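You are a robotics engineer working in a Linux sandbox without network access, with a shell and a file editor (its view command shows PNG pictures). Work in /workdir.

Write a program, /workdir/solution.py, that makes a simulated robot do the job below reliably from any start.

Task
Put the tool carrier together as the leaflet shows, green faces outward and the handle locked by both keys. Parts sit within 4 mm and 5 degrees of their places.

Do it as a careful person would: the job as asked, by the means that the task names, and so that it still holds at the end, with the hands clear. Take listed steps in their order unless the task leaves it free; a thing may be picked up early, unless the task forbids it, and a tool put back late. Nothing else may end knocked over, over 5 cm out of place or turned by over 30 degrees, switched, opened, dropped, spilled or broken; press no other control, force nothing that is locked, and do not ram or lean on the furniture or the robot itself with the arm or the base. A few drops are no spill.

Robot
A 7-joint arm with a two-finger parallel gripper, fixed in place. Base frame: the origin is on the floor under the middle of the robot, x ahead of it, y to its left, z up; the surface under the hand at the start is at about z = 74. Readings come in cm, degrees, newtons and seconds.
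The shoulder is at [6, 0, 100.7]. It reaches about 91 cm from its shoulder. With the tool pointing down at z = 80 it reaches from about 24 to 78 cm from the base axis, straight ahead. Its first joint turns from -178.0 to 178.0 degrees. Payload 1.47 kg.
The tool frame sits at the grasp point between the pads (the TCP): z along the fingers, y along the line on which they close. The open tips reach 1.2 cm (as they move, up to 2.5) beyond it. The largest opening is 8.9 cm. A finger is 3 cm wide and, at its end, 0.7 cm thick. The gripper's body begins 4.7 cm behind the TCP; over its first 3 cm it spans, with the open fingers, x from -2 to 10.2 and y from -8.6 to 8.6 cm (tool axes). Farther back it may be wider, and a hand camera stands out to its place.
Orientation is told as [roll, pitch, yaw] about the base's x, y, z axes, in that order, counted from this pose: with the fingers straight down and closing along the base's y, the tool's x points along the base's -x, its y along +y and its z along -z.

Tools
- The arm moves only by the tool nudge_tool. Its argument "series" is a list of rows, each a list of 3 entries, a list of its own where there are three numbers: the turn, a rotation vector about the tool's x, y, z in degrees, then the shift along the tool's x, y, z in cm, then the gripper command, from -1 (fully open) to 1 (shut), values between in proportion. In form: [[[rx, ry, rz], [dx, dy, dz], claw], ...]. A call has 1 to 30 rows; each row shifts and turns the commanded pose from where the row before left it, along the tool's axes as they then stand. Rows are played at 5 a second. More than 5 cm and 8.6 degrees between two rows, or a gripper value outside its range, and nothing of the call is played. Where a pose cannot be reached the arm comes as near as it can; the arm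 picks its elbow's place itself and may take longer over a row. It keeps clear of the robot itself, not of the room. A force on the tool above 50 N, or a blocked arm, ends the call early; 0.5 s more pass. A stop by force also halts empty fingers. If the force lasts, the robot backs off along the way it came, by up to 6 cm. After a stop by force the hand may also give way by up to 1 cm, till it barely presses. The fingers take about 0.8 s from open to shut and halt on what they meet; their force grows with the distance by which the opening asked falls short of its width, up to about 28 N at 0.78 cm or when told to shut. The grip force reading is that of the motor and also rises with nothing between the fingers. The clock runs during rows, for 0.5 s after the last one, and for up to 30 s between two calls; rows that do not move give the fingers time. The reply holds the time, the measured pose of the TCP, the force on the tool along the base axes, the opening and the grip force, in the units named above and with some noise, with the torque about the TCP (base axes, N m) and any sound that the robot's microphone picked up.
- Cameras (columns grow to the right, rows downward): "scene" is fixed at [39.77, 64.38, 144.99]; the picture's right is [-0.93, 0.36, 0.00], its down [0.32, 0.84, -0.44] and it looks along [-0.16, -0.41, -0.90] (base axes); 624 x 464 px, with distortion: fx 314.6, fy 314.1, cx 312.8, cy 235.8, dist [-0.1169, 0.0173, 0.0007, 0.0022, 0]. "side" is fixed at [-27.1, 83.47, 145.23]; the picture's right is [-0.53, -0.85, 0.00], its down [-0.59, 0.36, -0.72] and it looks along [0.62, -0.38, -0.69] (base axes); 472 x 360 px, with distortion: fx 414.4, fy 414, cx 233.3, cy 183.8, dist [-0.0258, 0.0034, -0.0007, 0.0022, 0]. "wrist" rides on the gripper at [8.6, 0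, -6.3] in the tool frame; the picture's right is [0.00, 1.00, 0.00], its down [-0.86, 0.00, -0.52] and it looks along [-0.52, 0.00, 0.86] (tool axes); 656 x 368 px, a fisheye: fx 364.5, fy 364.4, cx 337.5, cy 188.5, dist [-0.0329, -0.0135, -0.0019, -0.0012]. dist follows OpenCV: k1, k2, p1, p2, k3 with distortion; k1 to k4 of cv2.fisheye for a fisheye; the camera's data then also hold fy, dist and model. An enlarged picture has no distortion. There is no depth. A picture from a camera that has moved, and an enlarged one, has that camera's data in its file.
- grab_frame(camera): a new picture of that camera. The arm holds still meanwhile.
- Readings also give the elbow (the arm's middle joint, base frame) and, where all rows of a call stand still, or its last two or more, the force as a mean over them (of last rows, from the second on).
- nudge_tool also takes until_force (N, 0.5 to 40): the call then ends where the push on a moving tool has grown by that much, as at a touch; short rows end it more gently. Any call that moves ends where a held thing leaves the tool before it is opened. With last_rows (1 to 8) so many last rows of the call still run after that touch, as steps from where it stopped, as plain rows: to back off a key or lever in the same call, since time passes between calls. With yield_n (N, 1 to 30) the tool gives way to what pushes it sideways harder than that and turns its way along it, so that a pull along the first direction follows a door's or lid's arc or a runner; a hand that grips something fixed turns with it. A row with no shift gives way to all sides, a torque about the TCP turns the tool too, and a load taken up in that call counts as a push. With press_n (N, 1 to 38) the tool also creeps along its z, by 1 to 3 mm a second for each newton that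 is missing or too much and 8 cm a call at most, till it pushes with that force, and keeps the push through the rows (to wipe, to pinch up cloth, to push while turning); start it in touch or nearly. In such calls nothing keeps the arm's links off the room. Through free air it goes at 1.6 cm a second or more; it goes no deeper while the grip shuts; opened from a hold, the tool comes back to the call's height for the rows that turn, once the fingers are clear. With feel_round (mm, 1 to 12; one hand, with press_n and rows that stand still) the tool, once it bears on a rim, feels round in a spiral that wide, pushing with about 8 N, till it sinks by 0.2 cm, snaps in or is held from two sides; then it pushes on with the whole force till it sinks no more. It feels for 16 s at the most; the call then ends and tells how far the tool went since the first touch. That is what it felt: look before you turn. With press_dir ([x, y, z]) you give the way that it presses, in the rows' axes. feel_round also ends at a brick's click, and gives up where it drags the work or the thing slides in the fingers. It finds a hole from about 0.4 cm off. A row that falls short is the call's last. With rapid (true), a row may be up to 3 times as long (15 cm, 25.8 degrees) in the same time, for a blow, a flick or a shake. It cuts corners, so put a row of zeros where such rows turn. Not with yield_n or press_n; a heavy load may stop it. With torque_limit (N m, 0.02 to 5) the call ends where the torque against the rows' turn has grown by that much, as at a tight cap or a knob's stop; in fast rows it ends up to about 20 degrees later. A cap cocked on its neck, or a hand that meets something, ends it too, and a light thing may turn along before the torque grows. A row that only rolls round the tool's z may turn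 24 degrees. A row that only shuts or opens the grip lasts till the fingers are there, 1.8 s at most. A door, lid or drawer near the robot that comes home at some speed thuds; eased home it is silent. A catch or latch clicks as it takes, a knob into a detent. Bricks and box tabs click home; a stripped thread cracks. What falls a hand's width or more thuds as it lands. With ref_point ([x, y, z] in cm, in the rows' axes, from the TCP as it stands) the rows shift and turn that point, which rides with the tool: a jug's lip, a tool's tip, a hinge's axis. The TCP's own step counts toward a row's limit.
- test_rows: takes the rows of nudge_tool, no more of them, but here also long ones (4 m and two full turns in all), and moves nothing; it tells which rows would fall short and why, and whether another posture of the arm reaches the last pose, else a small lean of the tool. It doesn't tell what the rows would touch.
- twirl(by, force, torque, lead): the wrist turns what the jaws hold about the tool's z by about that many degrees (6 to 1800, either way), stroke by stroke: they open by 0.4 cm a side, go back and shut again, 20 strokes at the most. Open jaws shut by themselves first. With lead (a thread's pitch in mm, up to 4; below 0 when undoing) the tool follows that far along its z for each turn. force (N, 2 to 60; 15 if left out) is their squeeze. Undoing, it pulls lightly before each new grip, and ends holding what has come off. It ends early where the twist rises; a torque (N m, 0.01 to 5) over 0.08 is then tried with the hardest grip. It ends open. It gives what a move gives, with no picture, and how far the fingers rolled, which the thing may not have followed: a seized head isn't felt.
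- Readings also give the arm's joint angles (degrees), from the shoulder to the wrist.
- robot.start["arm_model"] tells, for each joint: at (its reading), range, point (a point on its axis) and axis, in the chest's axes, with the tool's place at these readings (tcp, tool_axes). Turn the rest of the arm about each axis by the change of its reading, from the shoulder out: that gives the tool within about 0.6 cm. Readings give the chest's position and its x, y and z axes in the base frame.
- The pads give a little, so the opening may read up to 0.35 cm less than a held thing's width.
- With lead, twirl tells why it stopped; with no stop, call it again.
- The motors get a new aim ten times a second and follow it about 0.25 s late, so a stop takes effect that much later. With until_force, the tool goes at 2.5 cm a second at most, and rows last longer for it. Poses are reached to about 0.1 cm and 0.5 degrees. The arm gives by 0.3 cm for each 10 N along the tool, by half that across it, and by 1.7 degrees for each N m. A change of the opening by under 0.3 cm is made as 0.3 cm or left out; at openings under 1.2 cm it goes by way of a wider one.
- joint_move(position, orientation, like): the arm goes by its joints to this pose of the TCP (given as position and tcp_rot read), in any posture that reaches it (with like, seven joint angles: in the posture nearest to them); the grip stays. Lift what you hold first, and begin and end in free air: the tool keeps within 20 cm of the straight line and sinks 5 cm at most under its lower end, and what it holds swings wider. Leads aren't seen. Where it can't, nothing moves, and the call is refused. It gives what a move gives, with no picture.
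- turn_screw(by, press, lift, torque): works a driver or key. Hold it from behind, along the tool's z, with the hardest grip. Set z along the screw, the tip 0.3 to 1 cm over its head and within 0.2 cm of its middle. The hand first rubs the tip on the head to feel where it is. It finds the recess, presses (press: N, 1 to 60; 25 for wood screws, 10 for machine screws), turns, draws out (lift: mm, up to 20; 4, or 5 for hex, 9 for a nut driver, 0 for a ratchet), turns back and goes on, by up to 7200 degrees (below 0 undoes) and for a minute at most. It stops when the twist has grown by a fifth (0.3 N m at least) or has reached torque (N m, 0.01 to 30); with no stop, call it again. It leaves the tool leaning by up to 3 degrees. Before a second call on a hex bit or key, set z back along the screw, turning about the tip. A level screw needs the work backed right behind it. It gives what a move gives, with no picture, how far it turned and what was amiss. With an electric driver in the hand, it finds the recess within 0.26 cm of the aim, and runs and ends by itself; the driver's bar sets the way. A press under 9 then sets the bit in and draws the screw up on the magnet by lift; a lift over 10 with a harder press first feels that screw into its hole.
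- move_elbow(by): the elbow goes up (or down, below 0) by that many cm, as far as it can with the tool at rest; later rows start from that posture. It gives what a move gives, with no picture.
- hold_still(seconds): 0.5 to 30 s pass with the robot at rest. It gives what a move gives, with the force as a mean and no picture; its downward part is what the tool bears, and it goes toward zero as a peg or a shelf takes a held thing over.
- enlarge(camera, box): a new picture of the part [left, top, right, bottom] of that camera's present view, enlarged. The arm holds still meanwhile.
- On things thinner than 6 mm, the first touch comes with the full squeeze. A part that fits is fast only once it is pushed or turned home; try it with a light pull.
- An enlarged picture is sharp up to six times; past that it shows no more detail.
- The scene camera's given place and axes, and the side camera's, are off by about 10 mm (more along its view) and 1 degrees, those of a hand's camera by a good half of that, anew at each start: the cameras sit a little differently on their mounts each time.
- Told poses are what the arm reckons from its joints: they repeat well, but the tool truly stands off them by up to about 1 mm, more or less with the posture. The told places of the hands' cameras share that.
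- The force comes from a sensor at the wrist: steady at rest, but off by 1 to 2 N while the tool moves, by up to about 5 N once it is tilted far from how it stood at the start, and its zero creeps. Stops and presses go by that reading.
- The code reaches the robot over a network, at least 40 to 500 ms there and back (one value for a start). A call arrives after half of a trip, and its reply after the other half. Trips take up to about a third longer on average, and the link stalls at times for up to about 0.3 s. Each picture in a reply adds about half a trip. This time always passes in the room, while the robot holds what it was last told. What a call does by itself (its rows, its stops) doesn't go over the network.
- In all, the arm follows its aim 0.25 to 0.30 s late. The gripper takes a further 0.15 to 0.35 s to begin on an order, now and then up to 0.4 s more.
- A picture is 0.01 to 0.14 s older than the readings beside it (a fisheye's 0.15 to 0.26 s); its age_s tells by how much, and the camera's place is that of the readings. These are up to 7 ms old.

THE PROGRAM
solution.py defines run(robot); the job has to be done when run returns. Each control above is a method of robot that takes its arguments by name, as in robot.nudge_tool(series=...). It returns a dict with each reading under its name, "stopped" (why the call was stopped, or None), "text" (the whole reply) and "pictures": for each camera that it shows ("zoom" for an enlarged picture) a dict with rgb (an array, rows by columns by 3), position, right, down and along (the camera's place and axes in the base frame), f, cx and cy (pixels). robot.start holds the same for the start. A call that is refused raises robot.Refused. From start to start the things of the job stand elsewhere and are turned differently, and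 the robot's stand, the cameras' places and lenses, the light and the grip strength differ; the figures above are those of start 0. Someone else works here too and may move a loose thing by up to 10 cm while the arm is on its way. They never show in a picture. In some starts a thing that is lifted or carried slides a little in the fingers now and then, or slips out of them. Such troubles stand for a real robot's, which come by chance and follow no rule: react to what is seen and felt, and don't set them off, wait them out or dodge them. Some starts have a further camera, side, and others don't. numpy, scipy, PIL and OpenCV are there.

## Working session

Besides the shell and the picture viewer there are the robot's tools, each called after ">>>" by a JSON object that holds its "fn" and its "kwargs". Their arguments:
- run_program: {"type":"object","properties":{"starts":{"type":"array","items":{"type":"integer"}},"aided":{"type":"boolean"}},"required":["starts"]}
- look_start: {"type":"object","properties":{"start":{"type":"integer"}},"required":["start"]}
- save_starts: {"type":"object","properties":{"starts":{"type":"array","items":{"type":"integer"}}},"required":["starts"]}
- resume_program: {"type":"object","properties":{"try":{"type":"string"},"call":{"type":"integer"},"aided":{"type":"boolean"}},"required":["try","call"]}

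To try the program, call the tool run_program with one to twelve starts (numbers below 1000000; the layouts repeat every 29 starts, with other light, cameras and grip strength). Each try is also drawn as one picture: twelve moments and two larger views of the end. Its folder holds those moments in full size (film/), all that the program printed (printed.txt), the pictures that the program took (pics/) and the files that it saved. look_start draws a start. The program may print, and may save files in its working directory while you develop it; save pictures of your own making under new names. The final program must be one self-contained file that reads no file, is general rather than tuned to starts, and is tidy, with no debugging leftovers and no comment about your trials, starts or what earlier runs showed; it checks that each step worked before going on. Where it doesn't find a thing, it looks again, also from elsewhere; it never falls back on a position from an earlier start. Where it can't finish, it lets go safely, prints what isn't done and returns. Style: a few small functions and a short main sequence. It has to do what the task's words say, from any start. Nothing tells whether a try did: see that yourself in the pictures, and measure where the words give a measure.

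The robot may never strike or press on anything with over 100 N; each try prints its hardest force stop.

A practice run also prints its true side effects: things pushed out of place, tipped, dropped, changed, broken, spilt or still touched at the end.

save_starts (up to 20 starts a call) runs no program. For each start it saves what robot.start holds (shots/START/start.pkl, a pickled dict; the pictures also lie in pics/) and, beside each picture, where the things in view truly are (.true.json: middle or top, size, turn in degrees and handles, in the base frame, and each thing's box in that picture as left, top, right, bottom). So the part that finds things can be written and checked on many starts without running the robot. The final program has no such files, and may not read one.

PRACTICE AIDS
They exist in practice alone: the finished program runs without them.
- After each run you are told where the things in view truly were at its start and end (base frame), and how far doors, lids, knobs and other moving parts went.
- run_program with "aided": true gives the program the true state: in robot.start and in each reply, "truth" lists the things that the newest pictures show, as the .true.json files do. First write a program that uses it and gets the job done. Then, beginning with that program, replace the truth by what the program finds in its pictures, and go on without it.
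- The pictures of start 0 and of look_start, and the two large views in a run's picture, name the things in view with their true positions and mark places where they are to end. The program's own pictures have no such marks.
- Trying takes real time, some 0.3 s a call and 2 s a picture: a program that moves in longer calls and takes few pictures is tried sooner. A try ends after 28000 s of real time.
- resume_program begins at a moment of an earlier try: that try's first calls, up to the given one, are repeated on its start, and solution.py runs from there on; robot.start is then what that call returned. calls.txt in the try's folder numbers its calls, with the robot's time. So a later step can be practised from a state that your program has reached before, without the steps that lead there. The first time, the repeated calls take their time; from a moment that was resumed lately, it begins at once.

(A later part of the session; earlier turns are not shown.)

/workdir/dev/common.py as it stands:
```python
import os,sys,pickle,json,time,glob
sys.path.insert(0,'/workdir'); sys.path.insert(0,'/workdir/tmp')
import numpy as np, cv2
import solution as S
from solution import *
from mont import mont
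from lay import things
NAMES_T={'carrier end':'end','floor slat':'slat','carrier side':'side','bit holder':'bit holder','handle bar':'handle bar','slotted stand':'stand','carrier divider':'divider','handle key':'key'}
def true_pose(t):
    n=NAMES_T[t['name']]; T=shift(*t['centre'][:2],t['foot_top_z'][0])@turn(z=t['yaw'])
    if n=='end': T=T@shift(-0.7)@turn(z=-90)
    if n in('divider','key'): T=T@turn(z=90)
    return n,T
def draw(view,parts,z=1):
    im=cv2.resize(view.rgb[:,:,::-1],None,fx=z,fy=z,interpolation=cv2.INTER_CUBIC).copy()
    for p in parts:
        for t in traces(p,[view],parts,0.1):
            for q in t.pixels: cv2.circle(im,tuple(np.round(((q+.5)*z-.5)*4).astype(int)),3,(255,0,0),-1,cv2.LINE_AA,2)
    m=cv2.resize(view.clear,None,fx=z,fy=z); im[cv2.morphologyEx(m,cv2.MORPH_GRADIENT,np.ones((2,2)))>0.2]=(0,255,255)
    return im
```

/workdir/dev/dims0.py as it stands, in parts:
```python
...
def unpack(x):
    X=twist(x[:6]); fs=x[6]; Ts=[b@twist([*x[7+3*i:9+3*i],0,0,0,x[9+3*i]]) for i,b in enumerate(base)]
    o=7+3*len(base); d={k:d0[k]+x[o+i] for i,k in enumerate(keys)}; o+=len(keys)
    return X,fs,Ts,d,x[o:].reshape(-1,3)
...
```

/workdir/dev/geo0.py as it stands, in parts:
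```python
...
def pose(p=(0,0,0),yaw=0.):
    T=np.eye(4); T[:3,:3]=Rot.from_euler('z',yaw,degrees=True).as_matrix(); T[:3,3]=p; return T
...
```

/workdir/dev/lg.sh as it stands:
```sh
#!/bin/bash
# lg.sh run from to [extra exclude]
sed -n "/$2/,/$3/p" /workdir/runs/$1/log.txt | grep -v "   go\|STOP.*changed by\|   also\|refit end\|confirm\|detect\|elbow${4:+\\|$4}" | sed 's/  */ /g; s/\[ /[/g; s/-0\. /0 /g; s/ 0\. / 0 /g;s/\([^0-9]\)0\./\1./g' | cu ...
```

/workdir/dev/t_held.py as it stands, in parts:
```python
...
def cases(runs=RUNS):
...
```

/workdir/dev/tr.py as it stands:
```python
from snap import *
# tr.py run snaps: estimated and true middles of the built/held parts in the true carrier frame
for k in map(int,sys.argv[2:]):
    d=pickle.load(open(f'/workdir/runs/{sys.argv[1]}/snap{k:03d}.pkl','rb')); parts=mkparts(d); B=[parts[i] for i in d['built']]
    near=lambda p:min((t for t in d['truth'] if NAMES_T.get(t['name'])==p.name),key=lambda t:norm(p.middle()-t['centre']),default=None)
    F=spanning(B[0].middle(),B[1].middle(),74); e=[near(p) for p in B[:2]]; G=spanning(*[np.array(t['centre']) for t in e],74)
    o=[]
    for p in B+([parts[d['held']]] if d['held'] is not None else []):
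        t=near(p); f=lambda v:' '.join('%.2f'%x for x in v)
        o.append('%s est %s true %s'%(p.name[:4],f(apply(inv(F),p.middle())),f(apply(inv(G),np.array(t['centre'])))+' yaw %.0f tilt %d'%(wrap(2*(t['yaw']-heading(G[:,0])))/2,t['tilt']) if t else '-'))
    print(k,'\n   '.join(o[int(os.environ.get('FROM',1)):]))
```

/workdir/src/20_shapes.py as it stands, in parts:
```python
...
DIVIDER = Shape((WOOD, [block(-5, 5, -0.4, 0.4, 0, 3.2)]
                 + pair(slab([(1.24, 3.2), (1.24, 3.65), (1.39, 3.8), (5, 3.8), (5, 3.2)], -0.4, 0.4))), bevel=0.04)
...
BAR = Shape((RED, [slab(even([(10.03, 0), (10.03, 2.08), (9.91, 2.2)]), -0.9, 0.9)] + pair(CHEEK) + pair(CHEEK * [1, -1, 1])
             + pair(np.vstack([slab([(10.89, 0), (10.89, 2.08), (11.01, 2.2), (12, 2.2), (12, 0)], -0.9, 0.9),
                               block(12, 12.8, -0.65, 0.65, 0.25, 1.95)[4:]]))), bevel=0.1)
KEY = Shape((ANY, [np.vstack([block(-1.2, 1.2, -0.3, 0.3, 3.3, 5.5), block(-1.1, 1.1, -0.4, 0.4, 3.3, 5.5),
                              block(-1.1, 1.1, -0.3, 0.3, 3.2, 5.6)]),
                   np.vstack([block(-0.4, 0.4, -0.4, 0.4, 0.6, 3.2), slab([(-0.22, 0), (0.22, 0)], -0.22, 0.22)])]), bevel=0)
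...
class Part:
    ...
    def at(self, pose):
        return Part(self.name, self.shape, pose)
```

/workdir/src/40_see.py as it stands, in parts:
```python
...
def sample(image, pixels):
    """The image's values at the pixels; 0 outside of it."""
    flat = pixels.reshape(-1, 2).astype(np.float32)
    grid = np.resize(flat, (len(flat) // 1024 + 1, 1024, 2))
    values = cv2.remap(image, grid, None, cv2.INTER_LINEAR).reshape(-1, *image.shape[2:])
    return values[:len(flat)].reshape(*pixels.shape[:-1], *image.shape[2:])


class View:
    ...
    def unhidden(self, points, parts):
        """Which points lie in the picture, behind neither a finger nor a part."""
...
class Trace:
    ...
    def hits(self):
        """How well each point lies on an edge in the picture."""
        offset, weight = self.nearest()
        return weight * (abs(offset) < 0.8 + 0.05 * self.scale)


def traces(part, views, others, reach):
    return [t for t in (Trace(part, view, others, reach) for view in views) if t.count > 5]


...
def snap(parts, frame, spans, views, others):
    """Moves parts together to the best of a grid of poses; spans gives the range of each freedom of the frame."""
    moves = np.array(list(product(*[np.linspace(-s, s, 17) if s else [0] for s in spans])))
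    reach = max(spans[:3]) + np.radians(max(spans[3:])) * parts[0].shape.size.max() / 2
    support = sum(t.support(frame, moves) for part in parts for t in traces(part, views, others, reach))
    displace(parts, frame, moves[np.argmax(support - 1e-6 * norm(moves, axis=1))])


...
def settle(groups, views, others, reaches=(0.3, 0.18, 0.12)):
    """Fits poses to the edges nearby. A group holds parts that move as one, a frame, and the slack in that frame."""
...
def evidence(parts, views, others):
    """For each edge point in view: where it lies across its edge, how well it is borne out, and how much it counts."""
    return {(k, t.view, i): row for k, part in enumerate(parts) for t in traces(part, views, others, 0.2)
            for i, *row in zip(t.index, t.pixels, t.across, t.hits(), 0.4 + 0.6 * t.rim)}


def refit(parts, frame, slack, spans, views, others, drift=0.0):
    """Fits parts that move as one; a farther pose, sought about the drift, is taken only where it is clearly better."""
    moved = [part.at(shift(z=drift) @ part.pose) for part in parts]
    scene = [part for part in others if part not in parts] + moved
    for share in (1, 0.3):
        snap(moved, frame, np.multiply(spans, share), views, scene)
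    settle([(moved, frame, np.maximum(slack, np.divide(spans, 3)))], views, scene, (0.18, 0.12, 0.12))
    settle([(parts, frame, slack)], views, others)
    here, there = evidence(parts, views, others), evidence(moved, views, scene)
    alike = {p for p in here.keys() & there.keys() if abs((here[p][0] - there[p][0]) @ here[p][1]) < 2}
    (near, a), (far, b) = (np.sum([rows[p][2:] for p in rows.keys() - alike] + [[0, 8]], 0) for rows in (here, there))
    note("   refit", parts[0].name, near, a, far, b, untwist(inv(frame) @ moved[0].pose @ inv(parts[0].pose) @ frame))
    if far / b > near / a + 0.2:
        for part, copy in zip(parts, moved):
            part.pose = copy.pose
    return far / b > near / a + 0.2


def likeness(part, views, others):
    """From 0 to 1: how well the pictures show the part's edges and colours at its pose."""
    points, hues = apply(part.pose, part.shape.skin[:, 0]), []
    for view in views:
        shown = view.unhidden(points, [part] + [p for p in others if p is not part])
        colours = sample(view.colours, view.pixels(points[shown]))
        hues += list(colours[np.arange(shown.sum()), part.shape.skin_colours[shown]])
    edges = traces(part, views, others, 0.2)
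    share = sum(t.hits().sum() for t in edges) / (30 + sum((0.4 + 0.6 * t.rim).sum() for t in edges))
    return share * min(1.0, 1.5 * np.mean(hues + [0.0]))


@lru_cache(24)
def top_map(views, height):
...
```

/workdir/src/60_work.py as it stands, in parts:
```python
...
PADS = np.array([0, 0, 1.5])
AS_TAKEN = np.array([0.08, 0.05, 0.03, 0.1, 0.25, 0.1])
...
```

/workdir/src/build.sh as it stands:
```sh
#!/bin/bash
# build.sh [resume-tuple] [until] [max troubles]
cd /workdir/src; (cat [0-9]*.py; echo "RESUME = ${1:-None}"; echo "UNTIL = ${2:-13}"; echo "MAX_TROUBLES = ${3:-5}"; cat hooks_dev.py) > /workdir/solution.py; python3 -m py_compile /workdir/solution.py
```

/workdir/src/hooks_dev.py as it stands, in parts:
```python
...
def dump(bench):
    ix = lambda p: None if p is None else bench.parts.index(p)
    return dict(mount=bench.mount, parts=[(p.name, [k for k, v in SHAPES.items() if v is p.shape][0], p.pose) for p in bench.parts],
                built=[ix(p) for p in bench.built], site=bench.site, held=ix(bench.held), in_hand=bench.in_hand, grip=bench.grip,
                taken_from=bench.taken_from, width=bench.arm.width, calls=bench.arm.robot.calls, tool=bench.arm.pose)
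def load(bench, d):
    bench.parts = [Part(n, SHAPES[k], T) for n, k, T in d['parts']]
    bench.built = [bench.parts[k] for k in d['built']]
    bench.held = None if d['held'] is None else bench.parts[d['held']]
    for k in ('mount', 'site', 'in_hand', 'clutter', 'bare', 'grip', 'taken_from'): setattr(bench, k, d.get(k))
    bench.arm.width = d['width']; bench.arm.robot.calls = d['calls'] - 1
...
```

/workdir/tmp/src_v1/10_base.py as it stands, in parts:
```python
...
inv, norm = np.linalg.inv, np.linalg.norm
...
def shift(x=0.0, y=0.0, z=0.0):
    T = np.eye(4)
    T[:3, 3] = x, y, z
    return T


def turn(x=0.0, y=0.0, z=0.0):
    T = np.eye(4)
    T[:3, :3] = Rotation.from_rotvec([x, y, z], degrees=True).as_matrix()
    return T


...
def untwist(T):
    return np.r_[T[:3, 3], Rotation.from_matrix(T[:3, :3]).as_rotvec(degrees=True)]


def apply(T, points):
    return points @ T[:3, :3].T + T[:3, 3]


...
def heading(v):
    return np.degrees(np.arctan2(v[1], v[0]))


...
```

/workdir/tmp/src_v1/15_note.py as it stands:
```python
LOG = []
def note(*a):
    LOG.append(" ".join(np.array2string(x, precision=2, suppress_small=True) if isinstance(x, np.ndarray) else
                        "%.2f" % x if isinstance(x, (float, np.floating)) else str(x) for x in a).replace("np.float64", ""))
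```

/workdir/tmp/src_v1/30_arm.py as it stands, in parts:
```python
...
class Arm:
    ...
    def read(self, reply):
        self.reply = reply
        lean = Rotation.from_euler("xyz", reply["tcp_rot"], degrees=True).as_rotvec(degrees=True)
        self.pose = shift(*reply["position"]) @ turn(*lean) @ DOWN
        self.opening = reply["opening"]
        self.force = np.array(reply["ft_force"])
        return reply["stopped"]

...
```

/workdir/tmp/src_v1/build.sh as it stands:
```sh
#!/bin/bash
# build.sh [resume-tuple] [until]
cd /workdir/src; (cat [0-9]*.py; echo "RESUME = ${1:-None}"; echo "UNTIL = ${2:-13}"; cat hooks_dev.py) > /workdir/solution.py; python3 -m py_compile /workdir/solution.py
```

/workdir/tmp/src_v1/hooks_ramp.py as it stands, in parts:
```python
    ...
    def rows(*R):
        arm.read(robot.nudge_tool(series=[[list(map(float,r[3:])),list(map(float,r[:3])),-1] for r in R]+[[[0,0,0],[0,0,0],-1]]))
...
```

```bash
cd /workdir/dev; cat > t_h2.py <<'E'
from t_held import *
rng=np.random.default_rng(0)
def both(part,pads,views,others):
    slack=AS_TAKEN*[1,1,1,1,3 if part.shape is BAR else 1,1]
    slid=part.at(shift(z=-0.5)@part.pose); scene=[p for p in others if p is not part]+[slid]
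    for share in (1,0.3): snap([slid],pads,np.multiply([0.0,0,0.6,0,8,0],share),views,scene)
    settle([([slid],pads,np.array([0.08,0.05,0.2,0.1,2,0.1]))],views,scene,(0.18,0.12,0.12))
    settle([([part],pads,slack)],views,others)
    here,there=evidence([part],views,others),evidence([slid],views,scene)
    alike={p for p in here.keys()&there.keys() if abs((here[p][0]-there[p][0])@here[p][1])<2}
    (near,a),(far,b)=(np.sum([rows[p][2:] for p in rows.keys()-alike]+[[0,0]],0) for rows in (here,there))
    return slid,near,a,far,b
def err(p,ref):
    low=p.shape.corners[p.shape.corners[:,2]<0.01]
    e=(apply(p.pose,low)-apply(ref,low))@ref[:3,:3]
    return abs(e).max(0)
out=[]
for run,k,d,parts,p,tool,e,h in cases():
    if max(abs(e[0]),abs(e[2]),abs(h))>0.28: continue
    v=unpack(d,d['mount']); ref=p.pose; pads=shift(*apply(tool,PADS))@turn(z=heading(ref[:,0]))
    for j in range(4):
        dz,pt=(0,0) if j==0 else (rng.choice([0,0.2,0.4,0.7]),rng.choice([-5,-2.5,-1,1,2.5,5]))
        p.pose=pads@shift(z=dz)@turn(y=pt)@inv(pads)@ref
        slid,*s=both(p,pads,[v],parts)
        out.append((run,k,p.name,dz,pt,*s,err(p,ref),err(slid,ref)))
pickle.dump(out,open('../tmp/h2.pkl','wb'))
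E
time python3 t_h2.py; python3 - <<'E'
import pickle,numpy as np
o=pickle.load(open('/workdir/tmp/h2.pkl','rb'))
print('no slide, far differs')
for r in o:
    if r[3]==0 and r[4]==0 and r[10].max()>0.2: print(r[0][-1],r[1],r[2],'%.0f/%.0f %.0f/%.0f'%r[5:9],r[9].round(2),r[10].round(2))
import collections
C=collections.defaultdict(list)
for r in o: C[r[2],r[4]!=0].append(np.r_[r[9][[0,2]],r[10][[0,2]]])
for k,v in sorted(C.items()): print(k,len(v),'med',np.median(v,0).round(2),'p90',np.percentile(v,90,axis=0).round(2))
E
```

```text
no slide, far differs
1 35 side 0/0 1/1 [0.01 0.05 0.01] [0.02 0.04 0.24]
1 40 side 1/1 4/4 [0.01 0.07 0.02] [0.03 0.06 0.22]
3 8 slat 54/54 22/56 [0.07 0.06 0.03] [0.06 0.03 0.4 ]
3 9 slat 34/39 33/42 [0.05 0.08 0.02] [0.04 0.04 0.21]
3 30 divider 25/47 35/52 [0.   0.08 0.01] [0.22 0.07 0.63]
3 34 divider 27/48 34/50 [0.01 0.09 0.  ] [0.21 0.08 0.63]
3 41 handle bar 2/3 1/1 [0.06 0.09 0.01] [0.02 0.1  0.2 ]
3 42 handle bar 2/4 2/2 [0.03 0.1  0.07] [0.01 0.1  0.43]
3 43 handle bar 4/4 4/4 [0.02 0.1  0.07] [0.02 0.1  0.55]
3 44 handle bar 3/3 3/4 [0.03 0.09 0.06] [0.02 0.09 0.39]
3 45 handle bar 56/90 31/73 [0.03 0.08 0.06] [0.32 0.09 2.17]
3 46 handle bar 63/96 38/81 [0.03 0.08 0.13] [0.3  0.09 1.92]
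3 47 handle bar 14/35 26/36 [0.01 0.07 0.02] [0.05 0.07 0.61]
3 48 handle bar 79/102 39/83 [0.04 0.08 0.06] [0.44 0.07 4.37]
3 49 handle bar 77/101 34/81 [0.03 0.09 0.06] [0.42 0.07 3.98]
3 50 handle bar 40/56 24/50 [0.01 0.1  0.09] [0.11 0.1  1.14]
3 51 handle bar 54/84 51/83 [0.02 0.09 0.01] [0.15 0.01 0.92]
3 52 handle bar 97/119 60/134 [0.03 0.12 0.09] [0.15 0.03 0.91]
4 27 side 3/3 9/9 [0.   0.03 0.  ] [0.05 0.04 0.26]
4 28 side 3/3 9/9 [0.   0.01 0.01] [0.07 0.02 0.37]
7 9 end 1/7 4/10 [0.08 0.13 0.02] [0.05 0.1  0.29]
7 21 slat 38/42 16/41 [0.01 0.12 0.01] [0.04 0.1  0.31]
8 2 slat 33/33 34/34 [0.05 0.04 0.02] [0.02 0.   0.25]
8 6 end 3/6 1/7 [0.25 0.01 0.04] [0.25 0.   0.12]
8 14 slat 33/39 27/41 [0.   0.08 0.01] [0.04 0.05 0.3 ]
8 15 slat 15/32 22/34 [0.04 0.07 0.02] [0.03 0.03 0.23]
8 18 slat 20/27 12/27 [0.07 0.08 0.04] [0.06 0.09 0.28]
8 19 slat 11/32 30/31 [0.11 0.07 0.05] [0.07 0.09 0.35]
8 22 slat 36/36 14/39 [0.05 0.11 0.02] [0.05 0.08 0.26]
8 27 side 17/25 5/27 [0.08 0.12 0.01] [0.08 0.11 0.2 ]
8 28 side 1/1 0/1 [0.06 0.08 0.  ] [0.01 0.08 0.21]
8 34 side 2/2 2/2 [0.09 0.11 0.  ] [0.08 0.1  0.27]
('bit holder', False) 2 med [0.04 0.   0.01 0.14] p90 [0.04 0.   0.01 0.15]
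('bit holder', np.True_) 6 med [0.04 0.68 0.06 0.32] p90 [0.07 0.84 0.45 1.5 ]
('divider', False) 8 med [0.01 0.   0.02 0.04] p90 [0.02 0.01 0.22 0.63]
('divider', np.True_) 24 med [0.14 0.44 0.02 0.04] p90 [0.38 1.25 0.18 0.64]
('end', False) 12 med [0.07 0.01 0.06 0.05] p90 [0.17 0.03 0.19 0.12]
('end', np.True_) 36 med [0.44 0.68 0.05 0.09] p90 [1.05 1.02 0.18 0.29]
('handle bar', False) 12 med [0.03 0.06 0.13 0.91] p90 [0.04 0.09 0.41 3.8 ]
('handle bar', np.True_) 36 med [0.14 1.54 0.05 0.69] p90 [0.28 2.56 0.28 2.17]
('key', False) 10 med [0.13 0.02 0.08 0.12] p90 [0.14 0.02 0.09 0.14]
('key', np.True_) 30 med [0.2  0.23 0.08 0.12] p90 [0.53 0.71 0.1  0.17]
('side', False) 16 med [0.03 0.01 0.04 0.2 ] p90 [0.07 0.02 0.07 0.26]
('side', np.True_) 48 med [0.29 1.   0.11 0.45] p90 [0.53 1.71 0.41 1.33]
('slat', False) 39 med [0.02 0.02 0.01 0.08] p90 [0.07 0.04 0.05 0.28]
('slat', np.True_) 117 med [0.09 0.77 0.02 0.07] p90 [0.21 1.51 0.06 0.3 ]
real	0m21.496s
user	0m28.653s
sys	0m0.142s
```

```bash
cd /workdir; dev/lg.sh 026_start4 "== state 5" "TROUBLE" "refit" | head -70; cd dev; FROM=0 python3 tr.py 026_start4 27 28
```

```text
== state 5 call 151 time 377.10 cpu 27
push_slats -4.64 4.64
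true_end [-.02 -.42 .05 -.18 .04 .17]
 grip 1.40 [. -.1 .1]
 inspect slat .73 moved [.03 .03 .05 .01 .02 .07] off [.12 .01 .01 -.01 -.03 -.29] #21
true_end [-.01 -.07 .01 -.11 .01 -.24]
pick side .20 [5.06 0 6.36] 10.00 3.20 0 [39.19 58.33 80.35 -41.15 -6.58 -7.54]
 sight side .92 [-.05 -.03 0 -.02 0 -.06] #22
 grip 1.20 [.2 -.4 .2]
 measure .91 [.03 .01 .01 -.03 -.07 .03] carrier [.03 .02 -.03 -.01 .03 .12] #23
 truth carrier side [-.07 .03 .02] tilt 0 z [.03 .01]
 lower [-.03 0 0 .16 -.07 .17] [.3 -.3 -.6]
 measure .93 [-.01 -.01 0 -.01 .04 .02] carrier [-.03 0 0 -.01 0 -.02] #24
 truth carrier side [0 .01 -.01] tilt 0 z [. -.01]
 lower [.08 -.01 .06 .15 .07 .22] [.1 -.5 0 ]
 inspect side .90 moved [.09 .04 .05 .2 -.06 .06] off [.03 .04 .04 .2 -.06 -.06] #25
== state 6 call 185 time 460.10 cpu 30
pick side .21 [. 0 6.13] .00 3.20 0 [49.37 55.74 80.14 -47.56 -.01 .01]
 sight side .89 [.01 .06 0 0 0 -.07] #26
 grip 1.20 [.3 -.4 0 ]
 measure .86 [.07 .03 -.22 0 1.58 -.05] carrier [.03 -.02 -.02 0 .01 -.13] #27
 truth carrier side [-.04 .01 .15] tilt 0 z [.47 -.05]
 lower [-.01 .06 .06 .1 .18 0 ] [. -.2 -.8]
 measure .87 [.07 -.01 -.3 0 1.29 -.03] carrier [-.01 0 -.05 0 0 -.03] #28
 truth carrier side [-.06 -.03 .45] tilt 1 z [.44 .47]
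 lower [-.01 -.01 1.38 -.1 -.03 -.01] [. 0 -1.7]
 wriggle [-.24 -.05 1.14 -.2 .27 -.01] [-.2 .7 -.3]
 lower [-.12 -.04 .8 -.1 .17 -.11] [-.6 -.5 -.8]
 wriggle [-.35 -.12 .57 -.7 .37 -.13] [-1.4 .9 0 ]
 lower [-.29 -.06 .56 -.5 .47 -.12] [-.4 .1 -.3]
 measure .87 [0 0 0 . .04 -.03] carrier [.22 .08 .02 0 .04 -.11] #29
 truth carrier side [.03 -.03 .57] tilt 3 z [.16 .99]
 lower [.11 .01 0 .2 .01 .19] [.2 -.3 -.7]
 measure .87 [0 .01 0 0 .03 -.02] carrier [-.02 -.04 0 . .01 -.08] #30
 truth carrier side [-.07 -.04 .53] tilt 3 z [-.06 1.12]
 lower [-.08 .02 1.46 0 -.06 -.27] [. .1 -1.7]
 wriggle [-.2 .03 1.11 0 .14 -.27] [-.2 .3 -.7]
 lower [-.17 .08 .78 .1 .24 -.36] [.6 0 -.2]
 wriggle [-.17 -.06 .6 -.1 -.06 -.57] [-1.8 .9 3.9]
 lower [-.17 -.04 .58 0 -.06 -.67] [-1.5 -.4 1.4]
 measure .85 [0 -.02 0 . .02 .01] carrier [-.13 .13 .01 -.01 0 .27] #31
 truth carrier side [-.08 -.01 .47] tilt 3 z [0 1.03]
 lower [.04 .04 .01 0 -.15 -.03] [-.1 .5 -2.2]
 measure .86 [0 -.01 0 . .01 0 ] carrier [-.12 .02 -.04 0 0 .54] #32
 truth carrier side [-.01 .02 .5 ] tilt 3 z [-.07 .98]
 lower [-.02 -.02 2.41 .1 -.13 -.07] [. -.4 -1.3]
 wriggle [-.03 -.02 2.29 .4 -.53 -.15] [.6 -.2 3.4]
 lower [-.14 -.04 1.98 .3 -.03 -.16] [.2 -.4 -.9]
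 wriggle [-.17 .05 1.88 .5 -.24 -.55] [-.1 .3 4.5]
 lower [-.11 0 1.91 .4 -.13 -.55] [. -.3 -.4]
TROUBLE 6 the side did not go in
27 end est -8.61 0.00 7.49 true -8.64 0.00 7.50 yaw 1 tilt 0
   end est 8.61 -0.00 7.51 true 8.64 0.00 7.50 yaw -0 tilt 0
   slat est 0.15 0.13 1.91 true -0.04 -0.03 1.90 yaw -0 tilt 0
   slat est 0.11 -3.16 1.90 true -0.02 -3.09 1.90 yaw -0 tilt 0
   slat est 0.08 3.07 1.89 true -0.05 3.03 1.90 yaw -0 tilt 0
   side est 0.03 -5.20 3.23 true 0.10 -5.17 3.20 yaw 1 tilt 0
   side est -0.07 5.31 11.85 true 0.05 5.29 12.00 yaw -0 tilt 0
28 end est -8.61 0.00 7.44 true -8.61 0.00 7.50 yaw 0 tilt 0
   end est 8.61 0.00 7.46 true 8.61 0.00 7.50 yaw -1 tilt 0
   slat est 0.15 0.13 1.86 true -0.07 0.01 1.90 yaw -1 tilt 0
   slat est 0.11 -3.16 1.85 true -0.07 -3.05 1.90 yaw -1 tilt 0
   slat est 0.08 3.07 1.84 true -0.07 3.07 1.90 yaw -1 tilt 0
   side est 0.04 -5.20 3.18 true 0.05 -5.13 3.20 yaw 0 tilt 0
   side est -0.02 5.19 7.25 true 0.11 5.25 7.70 yaw -1 tilt 1
```

```bash
cd /workdir; dev/lg.sh 026_start8 "== state 5" "== state 6" "refit" | head -50; dev/lg.sh 026_start8 "== state 8" "TROUBLE"; dev/lg.sh 026_start6 "== state 4" "TROUBLE" | head -22
```

```text
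== state 5 call 217 time 485.60 cpu 43
push_slats -4.54 4.68
true_end [-.13 -.3 .05 -.09 .03 -.14]
 grip 1.40 [-.3 -.2 .5]
 inspect slat .72 moved [-.08 -.01 .04 0 .01 .47] off [.19 .02 .01 .01 -.02 -.31] #25
true_end [-.08 -.04 .01 -.05 .01 0 ]
pick side .20 [.56 0 6.36] 10.00 3.20 0 [76.61 69.8 80.4 -33. -5.44 -8.4 ]
 sight side .91 [.05 -.02 0 0 0 -.01] #26
 grip 1.20 [-.2 0 .4]
 measure .84 [-.19 -.11 -.43 .01 -2.33 -.03] carrier [-.06 -.03 -.04 -.01 -.01 -.04] #27
 truth carrier side [-.04 .09 .48] tilt 0 z [.96 .01]
 lower [-.05 .02 -.02 .21 -.04 .03] [-.3 -.3 -.6]
 measure .86 [-.04 .04 -.21 0 -1.2 -.01] carrier [.03 .02 -.01 0 0 .06] #28
 truth carrier side [.04 .08 .63] tilt 2 z [.48 .89]
 lower [.04 .02 2.87 .11 .06 -.05] [-.6 -.5 -.7]
 wriggle [-.11 -.04 2.51 .11 .06 -.15] [.4 -.5 -.8]
 lower [-.03 -.03 .61 .11 .16 -.05] [-.1 .6 -.1]
 wriggle [-.1 0 .47 .11 .36 -.15] [. 1.9 2.3]
 lower [-.12 .01 .45 .11 .36 -.15] [.2 1.4 1.1]
 measure .84 [-.01 -.02 .01 0 -.04 -.01] carrier [-.37 .04 -.04 0 -.05 -.43] #29
 truth carrier side [.07 .12 .65] tilt 4 z [-.09 1.39]
 lower [-.01 .01 .02 -.19 -.09 -.17] [-.1 -.4 -1. ]
 measure .82 [-.05 -.03 -.56 0 -5.32 -.07] carrier [.05 -.07 .02 0 .01 -.17] #30
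 truth carrier side [-.07 .13 1.26] tilt 4 z [1.62 1.03]
 lower [-.03 -.04 3.58 -.2 -.01 -.08] [-.1 -.2 .2]
 wriggle [-.13 -.09 3.33 -.3 -.31 .02] [-.9 -.7 1.9]
 lower [-.04 -.11 1.43 -.3 -.31 .12] [. -.5 .5]
 wriggle [-.17 -.17 1.12 -.6 -.01 .12] [.7 .1 0 ]
 lower [-.08 -.08 .1 -.5 .19 .22] [2. -.5 1.2]
 inspect side .90 moved [.17 .05 .09 .12 -.09 .13] off [-.04 .03 .03 .12 -.09 -.16] #31
== state 6 call 268 time 602.40 cpu 47
== state 8 call 311 time 698.20 cpu 52
pick divider 1.53 [-3.06 0 4.58] 25.00 2.80 0 [71.02 49.84 79.11 -109.11 -23.62 8.18]
 sight divider .75 [-.01 .01 .01 0 .01 -.07] #40
 grip .81 [-.5 .5 .1]
 refit divider 0 8 0 8 [. 0 .01 0 .12 0 ]
 measure .62 [.02 -.05 0 . 0 -.02] carrier [0 .01 -.02 -.02 .01 .1 ] #41
 truth carrier divider [-.02 .05 -.05] tilt 0 z [-.04 -.06]
 lower [.01 .07 0 .27 .12 .13] [-.7 .4 -.7]
 refit divider 0 8 0 8 [. 0 . 0 .17 0 ]
 measure .63 [-.02 .01 0 0 .01 0 ] carrier [0 .02 .01 -.01 .01 -.03] #42
 truth carrier divider [-.07 .08 .02] tilt 0 z [-.07 .01]
 lower [.08 .01 .06 .27 .03 .16] [-1.1 .4 -.3]
 refit divider 12.40 20.40 26.31 34.40 [-.01 -.02 .06 -.12 2.77 .43]
 inspect divider .27 moved [.15 .08 -.02 -.09 .03 -.04] off [-.06 -.06 -.02 .09 -.03 -.96] #43
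TROUBLE 8 the divider does not sit in its place
== state 8 call 376 time 838.50 cpu 60
pick divider 1.68 [-3.06 0 4.58] 25.00 2.80 0 [35.58 59.27 81.23 -25.52 -10.85 -22.49]
 sight divider .41 [-.02 -.11 0 0 0 .12] #45
TROUBLE 8 the divider is not where it was
== state 8 call 420 time 936.80 cpu 66
pick divider 1.71 [-3.06 0 4.58] 25.00 2.80 0 [35.54 59.24 81.24 -25.16 -10.7 -22.56]
 sight divider .36 [-.02 -.02 0 0 0 -.16] #47
TROUBLE 8 the divider is not where it was
== state 4 call 141 time 335.50 cpu 36
pick slat 1.08 [4.18 0 3.49] -11.00 5.00 0 [-44.42 40.61 77.49 42.02 -7.36 8.17]
 sight slat .85 [-.01 0 . 0 . -.07] #17
 grip 3.01 [-.6 -.7 .2]
 refit slat 0 8 2.00 10.00 [.11 0 -.04 0 .21 -.01]
 measure .77 [-.04 .04 -.01 0 .02 .01] carrier [. .09 0 . 0 -.31] #18
 truth floor slat [-.02 .01 .02] tilt 0 z [.04 0 ]
 lower [-.04 .04 .04 0 .1 -.22] [-.6 -.5 -.1]
 refit slat 2.00 10.00 3.00 11.00 [.18 0 -.04 0 .48 .01]
 measure .77 [.01 0 .01 0 0 .03] carrier [-.01 -.03 .02 0 -.01 .29] #19
 truth floor slat [-.04 -.08 .05] tilt 0 z [.06 .03]
 lower [-.02 -.04 .02 -.1 .1 -.03] [-.3 -.6 -.5]
 refit slat 29.00 64.00 19.00 27.00 [.04 -.14 .46 0 -2.07 -.23]
 inspect slat .76 moved [.17 -.1 .45 0 -2.08 -.08] off [.15 -.06 .46 0 -2.08 -.1 ] #20
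TROUBLE 4 the slat does not sit in its place
== state 4 call 208 time 484.20 cpu 43
pick slat 1.55 [4.18 0 3.49] -11.00 5.00 0 [13.64 50.37 79.31 -116.49 11.71 -5.83]
 sight slat .62 [-.15 0 0 . 0 .23] #22
 STOP 214 stopped in row 1: the held thing left the tool; the commanded pose is now the measured one
 grip .00 [-1. -1. .9]
TROUBLE 4 the slat is not in the fingers
== state 4 call 259 time 599.00 cpu 49
```

```bash
cd /workdir/dev; python3 snap.py 026_start8 43 -43 41 28 30 31; FROM=5 python3 tr.py 026_start8 43
```

```text
43 side est -0.04 -5.23 3.25 true -0.05 -5.24 3.20 yaw -0 tilt 0
   side est 0.12 5.24 3.25 true 0.07 5.33 3.20 yaw -0 tilt 0
   divi est -3.40 -0.05 4.57 true -3.41 0.00 4.50 yaw -1 tilt 0
   divi est 3.47 -0.07 4.53 true 3.41 -0.00 4.50 yaw -1 tilt 0
```

View /workdir/tmp/m.png

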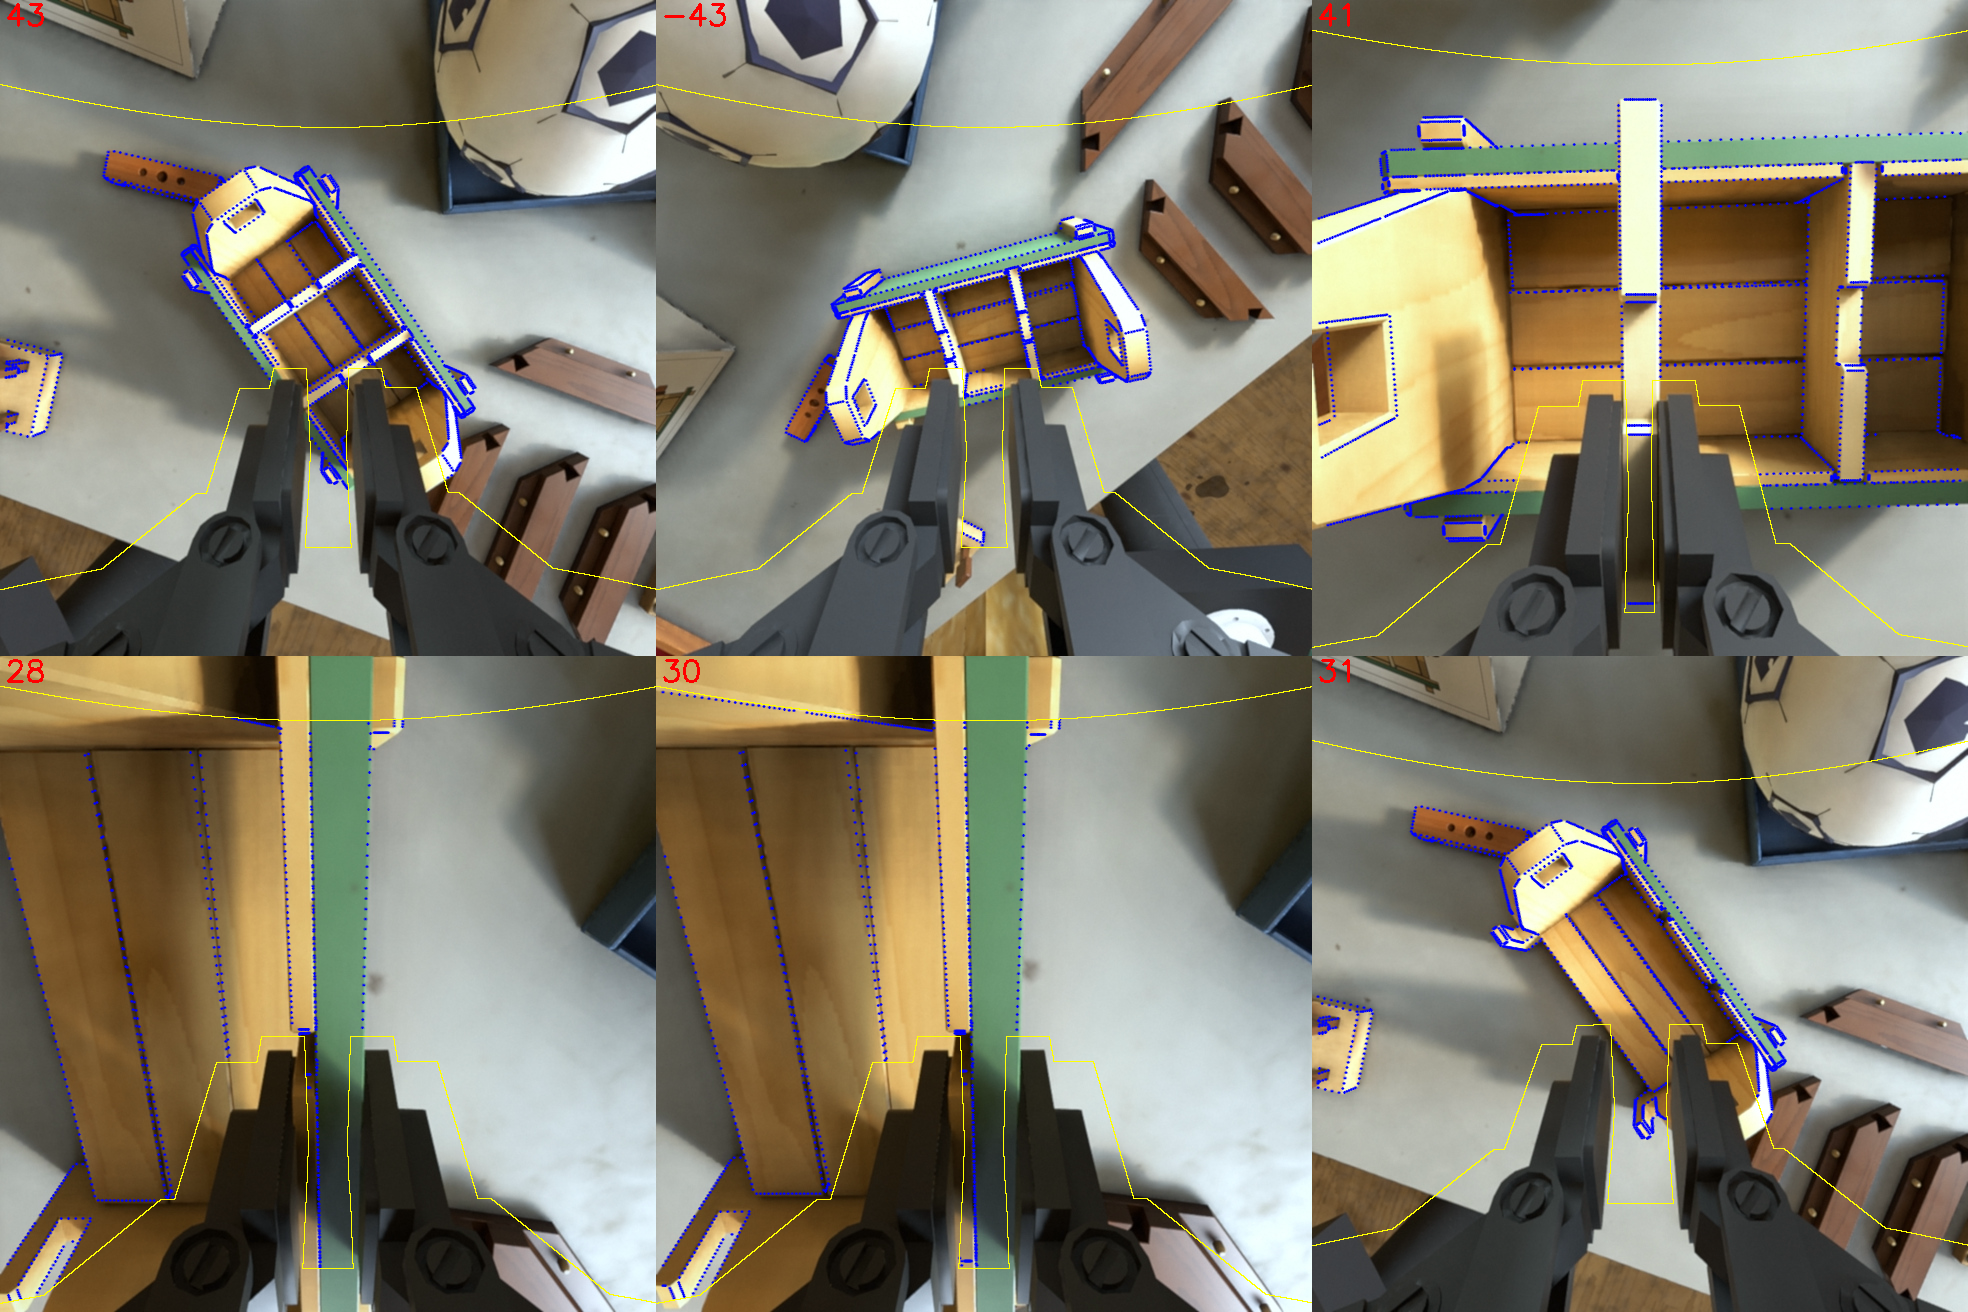

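```bash
cd /workdir; sed -n '/== state 5 call 173/,/TROUBLE/p' runs/026_start7/log.txt | grep -v "refit\|also end\|elbow" | sed 's/  */ /g; s/\[ /[/g; s/-0\. /0 /g; s/ 0\. / 0 /g;s/\([^0-9]\)0\./\1./g' | cut -c1-130 | head -24; cd dev; FROM=2 python3 tr.py 026_start7 $(grep "inspect slat" ../runs/026_start7/log.txt | sed 's/.*#//' | sed -n '3,5p;12,14p')
```

```text
== state 5 call 173 time 396.60 cpu 28
push_slats -4.70 4.60
 go [-.09 -.1 -.03 .1 .1 -.1 ] [.1 -.6 -.1] 
 go [-.04 -.06 -.06 .1 .1 -.1 ] [.2 -.4 -.3] 
 also slat .75 moved [0 -.06 -.02 0 0 .12] off [-.04 .07 .01 -.01 0 .21]
 also slat .83 moved [. -.01 -.02 -.01 -.01 -.04] off [-.05 -.07 -.22 .02 .73 .52]
 inspect slat .75 moved [.02 -.03 -.08 -.01 -.13 -.08] off [-.24 .07 -.05 .01 .14 -.02] #23
push_slats -4.69 4.62
 go [.01 -.04 -.03 -.1 0 -.01] [.3 -.3 .1] 
 go [.05 .01 -.03 -.1 0 -.01] [.2 -.8 -.1] 
 also slat .79 moved [. -.02 .03 0 .01 .03] off [-.04 .09 .01 -.01 0 .25]
 also slat .84 moved [-.01 -.03 .03 -.01 0 .13] off [-.04 -.05 -.22 .03 .73 .65]
 inspect slat .73 moved [.01 -.01 .03 0 .01 .01] off [-.25 .07 -.05 .01 .14 0 ] #24
push_slats -4.70 4.62
 go [. -.02 -.03 .2 -.1 .19] [.5 -.6 -.2] 
 go [.01 .01 -.03 .3 -.1 .19] [.1 -.5 -.6] 
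 also slat .79 moved [. .03 .01 .01 .01 -.07] off [-.06 .08 .02 -.02 -.01 .14]
 also slat .84 moved [0 .02 0 -.01 .01 .01] off [-.06 -.04 -.21 .03 .73 .63]
 inspect slat .76 moved [-.02 .04 .01 0 .01 -.05] off [-.24 .06 -.05 .01 .13 -.09] #25
push_slats -4.68 4.63
 go [0 .01 -.02 0 . -.08] [-.1 -.6 -.2] 
 go [.04 .03 -.04 0 . -.08] [.6 -.5 -.3] 
 also slat .78 moved [0 -.02 -.02 0 .01 .03] off [-.05 .08 .03 -.02 -.02 .23]
 also slat .82 moved [. -.01 -.02 -.01 .01 -.02] off [-.05 -.05 -.21 .04 .72 .66]
22 slat est -0.03 0.01 1.96 true 0.11 -0.04 1.90 yaw 0 tilt 0
   slat est -0.03 -3.12 1.74 true -0.14 -3.07 1.90 yaw 0 tilt 0
   slat est -0.21 3.09 1.96 true -0.21 3.15 1.90 yaw 0 tilt 0
23 slat est -0.03 0.07 1.94 true 0.11 -0.04 1.90 yaw 0 tilt 0
   slat est -0.03 -3.12 1.72 true -0.14 -3.07 1.90 yaw 0 tilt 0
   slat est -0.23 3.12 1.88 true -0.21 3.15 1.90 yaw 0 tilt 0
24 slat est -0.03 0.08 1.97 true 0.11 -0.04 1.90 yaw 0 tilt 0
   slat est -0.02 -3.10 1.75 true -0.14 -3.07 1.90 yaw 0 tilt 0
   slat est -0.24 3.12 1.91 true -0.21 3.15 1.90 yaw 0 tilt 0
31 slat est -0.05 0.07 1.97 true 0.11 -0.04 1.90 yaw 0 tilt 0
   slat est -0.02 -3.07 1.72 true -0.14 -3.07 1.90 yaw 0 tilt 0
   slat est -0.23 3.11 1.88 true -0.21 3.15 1.90 yaw 0 tilt 0
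32 slat est 0.21 0.07 1.92 true 0.11 -0.04 1.90 yaw 0 tilt 0
   slat est -0.01 -3.09 1.66 true -0.14 -3.07 1.90 yaw 0 tilt 0
   slat est -0.22 3.12 1.82 true -0.21 3.15 1.90 yaw 0 tilt 0
33 slat est 0.20 0.03 1.94 true 0.03 -0.04 1.90 yaw -0 tilt 0
   slat est 0.13 -3.14 1.68 true 0.04 -3.08 1.90 yaw 1 tilt 0
   slat est -0.01 2.99 2.30 true -0.04 3.08 1.90 yaw -0 tilt 0
```

```bash
cd /workdir; cp -r src tmp/src_v2; python3 - <<'E'
import re
p='src/40_see.py'; s=open(p).read()
a=s.index('def refit('); b=s.index('@lru_cache(24)')
s=s[:a]+'''def refit(parts, frame, slack, spans, views, others, drift=0.0):
    """Fits parts that move as one. A farther pose, sought about the drift, is taken only if the edges rule out the near one."""
    moved = [part.at(shift(z=drift) @ part.pose) for part in parts]
    scene = [part for part in others if part not in parts] + moved
    for share in (1, 0.3):
        snap(moved, frame, np.multiply(spans, share), views, scene)
    settle([(moved, frame, np.maximum(slack, np.divide(spans, 3)))], views, scene, (0.18, 0.12, 0.12))
    settle([(parts, frame, slack)], views, others)
    here, there = evidence(parts, views, others), evidence(moved, views, scene)
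    alike = {p for p in here.keys() & there.keys() if abs((here[p][0] - there[p][0]) @ here[p][1]) < 2}
    (near, a), (far, b) = (np.sum([rows[p][2:] for p in rows.keys() - alike] + [[4, 8]], 0) for rows in (here, there))
    note("   refit", parts[0].name, near, a, far, b, untwist(inv(frame) @ moved[0].pose @ inv(parts[0].pose) @ frame), "TAKEN" * int(near / a < 0.5 * far / b))
    if near / a < 0.5 * far / b:
        for part, copy in zip(parts, moved):
            part.pose = copy.pose


def likeness(part, views, others):
    """From 0 to 1: how well the pictures show the part's edges and, where there is no glare, its colours."""
    points, hues = apply(part.pose, part.shape.skin[:, 0]), []
    for view in views:
        shown = view.unhidden(points, [part] + [p for p in others if p is not part])
        pixels = view.pixels(points[shown])
        colours = sample(view.colours, pixels)[np.arange(shown.sum()), part.shape.skin_colours[shown]]
        hues += list(np.maximum(colours, 0.7 * (sample(view.smooth, pixels).max(1) > 15)))
    edges = traces(part, views, others, 0.2)
    share = sum(t.hits().sum() for t in edges) / (30 + sum((0.4 + 0.6 * t.rim).sum() for t in edges))
    return share * min(1.0, 1.5 * np.mean(hues + [0.0]))


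'''+s[b:]
open(p,'w').write(s)
E
src/build.sh; cd dev; cat > t_ref2.py <<'E'
from t_held import *
rng=np.random.default_rng(0)
def err(p,ref):
    low=p.shape.corners[p.shape.corners[:,2]<0.01]
    return abs((apply(p.pose,low)-apply(ref,low))@ref[:3,:3]).max(0)
R=collections.defaultdict(list)
for run,k,d,parts,p,tool,e,h in cases():
    if p.shape not in (DIVIDER,KEY): continue
    v=unpack(d,d['mount']); pads=shift(*apply(tool,PADS))@turn(z=heading(p.pose[:,0])); nom=p.pose
    settle([([p],pads,AS_TAKEN)],[v],parts); ref=p.pose
    for dz,pt in ((0,0),(0.2,1),(0.4,-1),(0.4,2.5),(0.3,-5),(0.7,5),(0,-2.5),(0.7,0)):
        p.pose=pads@shift(z=dz)@turn(y=pt)@inv(pads)@nom
        refit([p],pads,AS_TAKEN,[0,0,0.6,0,8,0],[v],parts,-0.5)
        R[p.name,dz,pt].append(np.r_[err(p,ref)[[0,2]],'TAKEN' in S.LOG[-1]])
for k,v in R.items(): print(k,'taken',np.mean(v,0)[2].round(2),'x',np.sort(np.array(v)[:,0]).round(2),'z max',np.max(v,0)[1].round(2))
E
python3 t_ref2.py
```

```text
('divider', 0, 0) taken 0.0 x [0. 0. 0. 0. 0. 0. 0. 0.] z max 0.0
('divider', 0.2, 1) taken 0.38 x [0.   0.01 0.01 0.02 0.03 0.07 0.08 0.11] z max 0.34
('divider', 0.4, -1) taken 0.75 x [0.   0.   0.   0.01 0.01 0.03 0.21 0.22] z max 0.51
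('divider', 0.4, 2.5) taken 0.88 x [0.   0.   0.01 0.1  0.11 0.12 0.18 0.21] z max 0.64
('divider', 0.3, -5) taken 0.88 x [0.   0.01 0.01 0.01 0.01 0.03 0.35 0.38] z max 0.94
('divider', 0.7, 5) taken 0.0 x [0.33 0.33 0.33 0.34 0.34 0.34 0.34 0.34] z max 0.94
('divider', 0, -2.5) taken 0.62 x [0.   0.   0.   0.   0.09 0.1  0.11 0.26] z max 0.67
('divider', 0.7, 0) taken 0.88 x [0.   0.   0.01 0.01 0.01 0.03 0.05 0.11] z max 0.69
('key', 0, 0) taken 0.0 x [0. 0. 0. 0. 0. 0. 0. 0. 0. 0.] z max 0.0
('key', 0.2, 1) taken 1.0 x [0.01 0.04 0.04 0.05 0.05 0.05 0.06 0.06 0.06 0.07] z max 0.13
('key', 0.4, -1) taken 1.0 x [0.02 0.03 0.04 0.05 0.05 0.05 0.06 0.06 0.07 0.07] z max 0.14
('key', 0.4, 2.5) taken 1.0 x [0.02 0.04 0.04 0.06 0.06 0.06 0.06 0.06 0.07 0.07] z max 0.14
('key', 0.3, -5) taken 1.0 x [0.01 0.03 0.03 0.04 0.04 0.05 0.05 0.05 0.06 0.06] z max 0.12
('key', 0.7, 5) taken 1.0 x [0.01 0.03 0.03 0.05 0.05 0.05 0.06 0.06 0.06 0.06] z max 0.13
('key', 0, -2.5) taken 0.8 x [0.   0.02 0.03 0.04 0.04 0.05 0.05 0.05 0.21 0.22] z max 0.1
('key', 0.7, 0) taken 1.0 x [0.02 0.04 0.04 0.06 0.06 0.06 0.06 0.07 0.07 0.07] z max 0.15
```

```bash
cd /workdir/dev; cat > t_x.py <<'E'
from t_held import *
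for run,k,d,parts,p,tool,e,h in cases():
    if p.shape is not DIVIDER: continue
    v=unpack(d,d['mount']); pads=shift(*apply(tool,PADS))@turn(z=heading(p.pose[:,0])); nom=p.pose
    for dz,pt in ((0.7,5),(0.4,2.5)):
        p.pose=pads@shift(z=dz)@turn(y=pt)@inv(pads)@nom
        refit([p],pads,AS_TAKEN,[0,0,0.6,0,8,0],[v],parts,-0.5); print(run,k,dz,pt,S.LOG[-1])
E
python3 t_x.py
```

```text
026_start3 29 0.7 5    refit divider 16.60 41.40 43.20 58.80 [ 0.12  0.01 -0.66 -0.   -2.25 -0.  ] 
026_start3 29 0.4 2.5    refit divider 11.80 41.40 41.20 56.80 [ 0.1   0.01 -0.36 -0.    0.76 -0.  ] TAKEN
026_start3 30 0.7 5    refit divider 15.60 41.80 43.20 59.20 [ 0.16  0.01 -0.64 -0.   -1.94 -0.  ] 
026_start3 30 0.4 2.5    refit divider 10.80 43.40 41.20 57.20 [ 0.12  0.01 -0.34 -0.    0.68 -0.  ] TAKEN
026_start3 33 0.7 5    refit divider 20.00 41.80 37.50 57.60 [ 0.1   0.01 -0.64 -0.   -3.15 -0.  ] 
026_start3 33 0.4 2.5    refit divider 10.80 42.20 43.50 59.60 [ 0.09  0.01 -0.33 -0.    0.42  0.  ] TAKEN
026_start3 34 0.7 5    refit divider 24.00 41.80 43.60 59.60 [ 0.16  0.01 -0.66 -0.   -1.48 -0.  ] 
026_start3 34 0.4 2.5    refit divider 10.80 42.20 39.89 60.40 [ 0.19  0.01 -0.92 -0.   -4.73 -0.  ] TAKEN
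026_start8 37 0.7 5    refit divider 9.87 18.00 5.00 19.40 [ 0.04 -0.   -0.32 -0.   -2.09  0.  ] 
026_start8 37 0.4 2.5    refit divider 6.80 18.40 29.60 37.20 [ 0.04 -0.   -0.4  -0.   -2.54  0.  ] TAKEN
026_start8 38 0.7 5    refit divider 9.42 17.60 9.20 18.40 [ 0.01 -0.   -0.14 -0.   -0.76  0.  ] 
026_start8 38 0.4 2.5    refit divider 9.20 18.40 29.60 37.20 [ 0.05 -0.   -0.41 -0.   -2.46  0.01] 
026_start8 41 0.7 5    refit divider 4 8 4 8 [ 0.01  0.   -0.16 -0.   -1.27  0.  ] 
026_start8 41 0.4 2.5    refit divider 6.00 18.80 27.40 35.80 [ 0.05 -0.01 -0.39 -0.   -2.56 -0.  ] TAKEN
026_start8 42 0.7 5    refit divider 10.00 18.40 11.20 35.80 [ 0.07 -0.01 -0.54 -0.   -3.5  -0.  ] 
026_start8 42 0.4 2.5    refit divider 6.00 18.40 27.80 36.20 [ 0.05 -0.01 -0.39 -0.   -2.4  -0.  ] TAKEN
```

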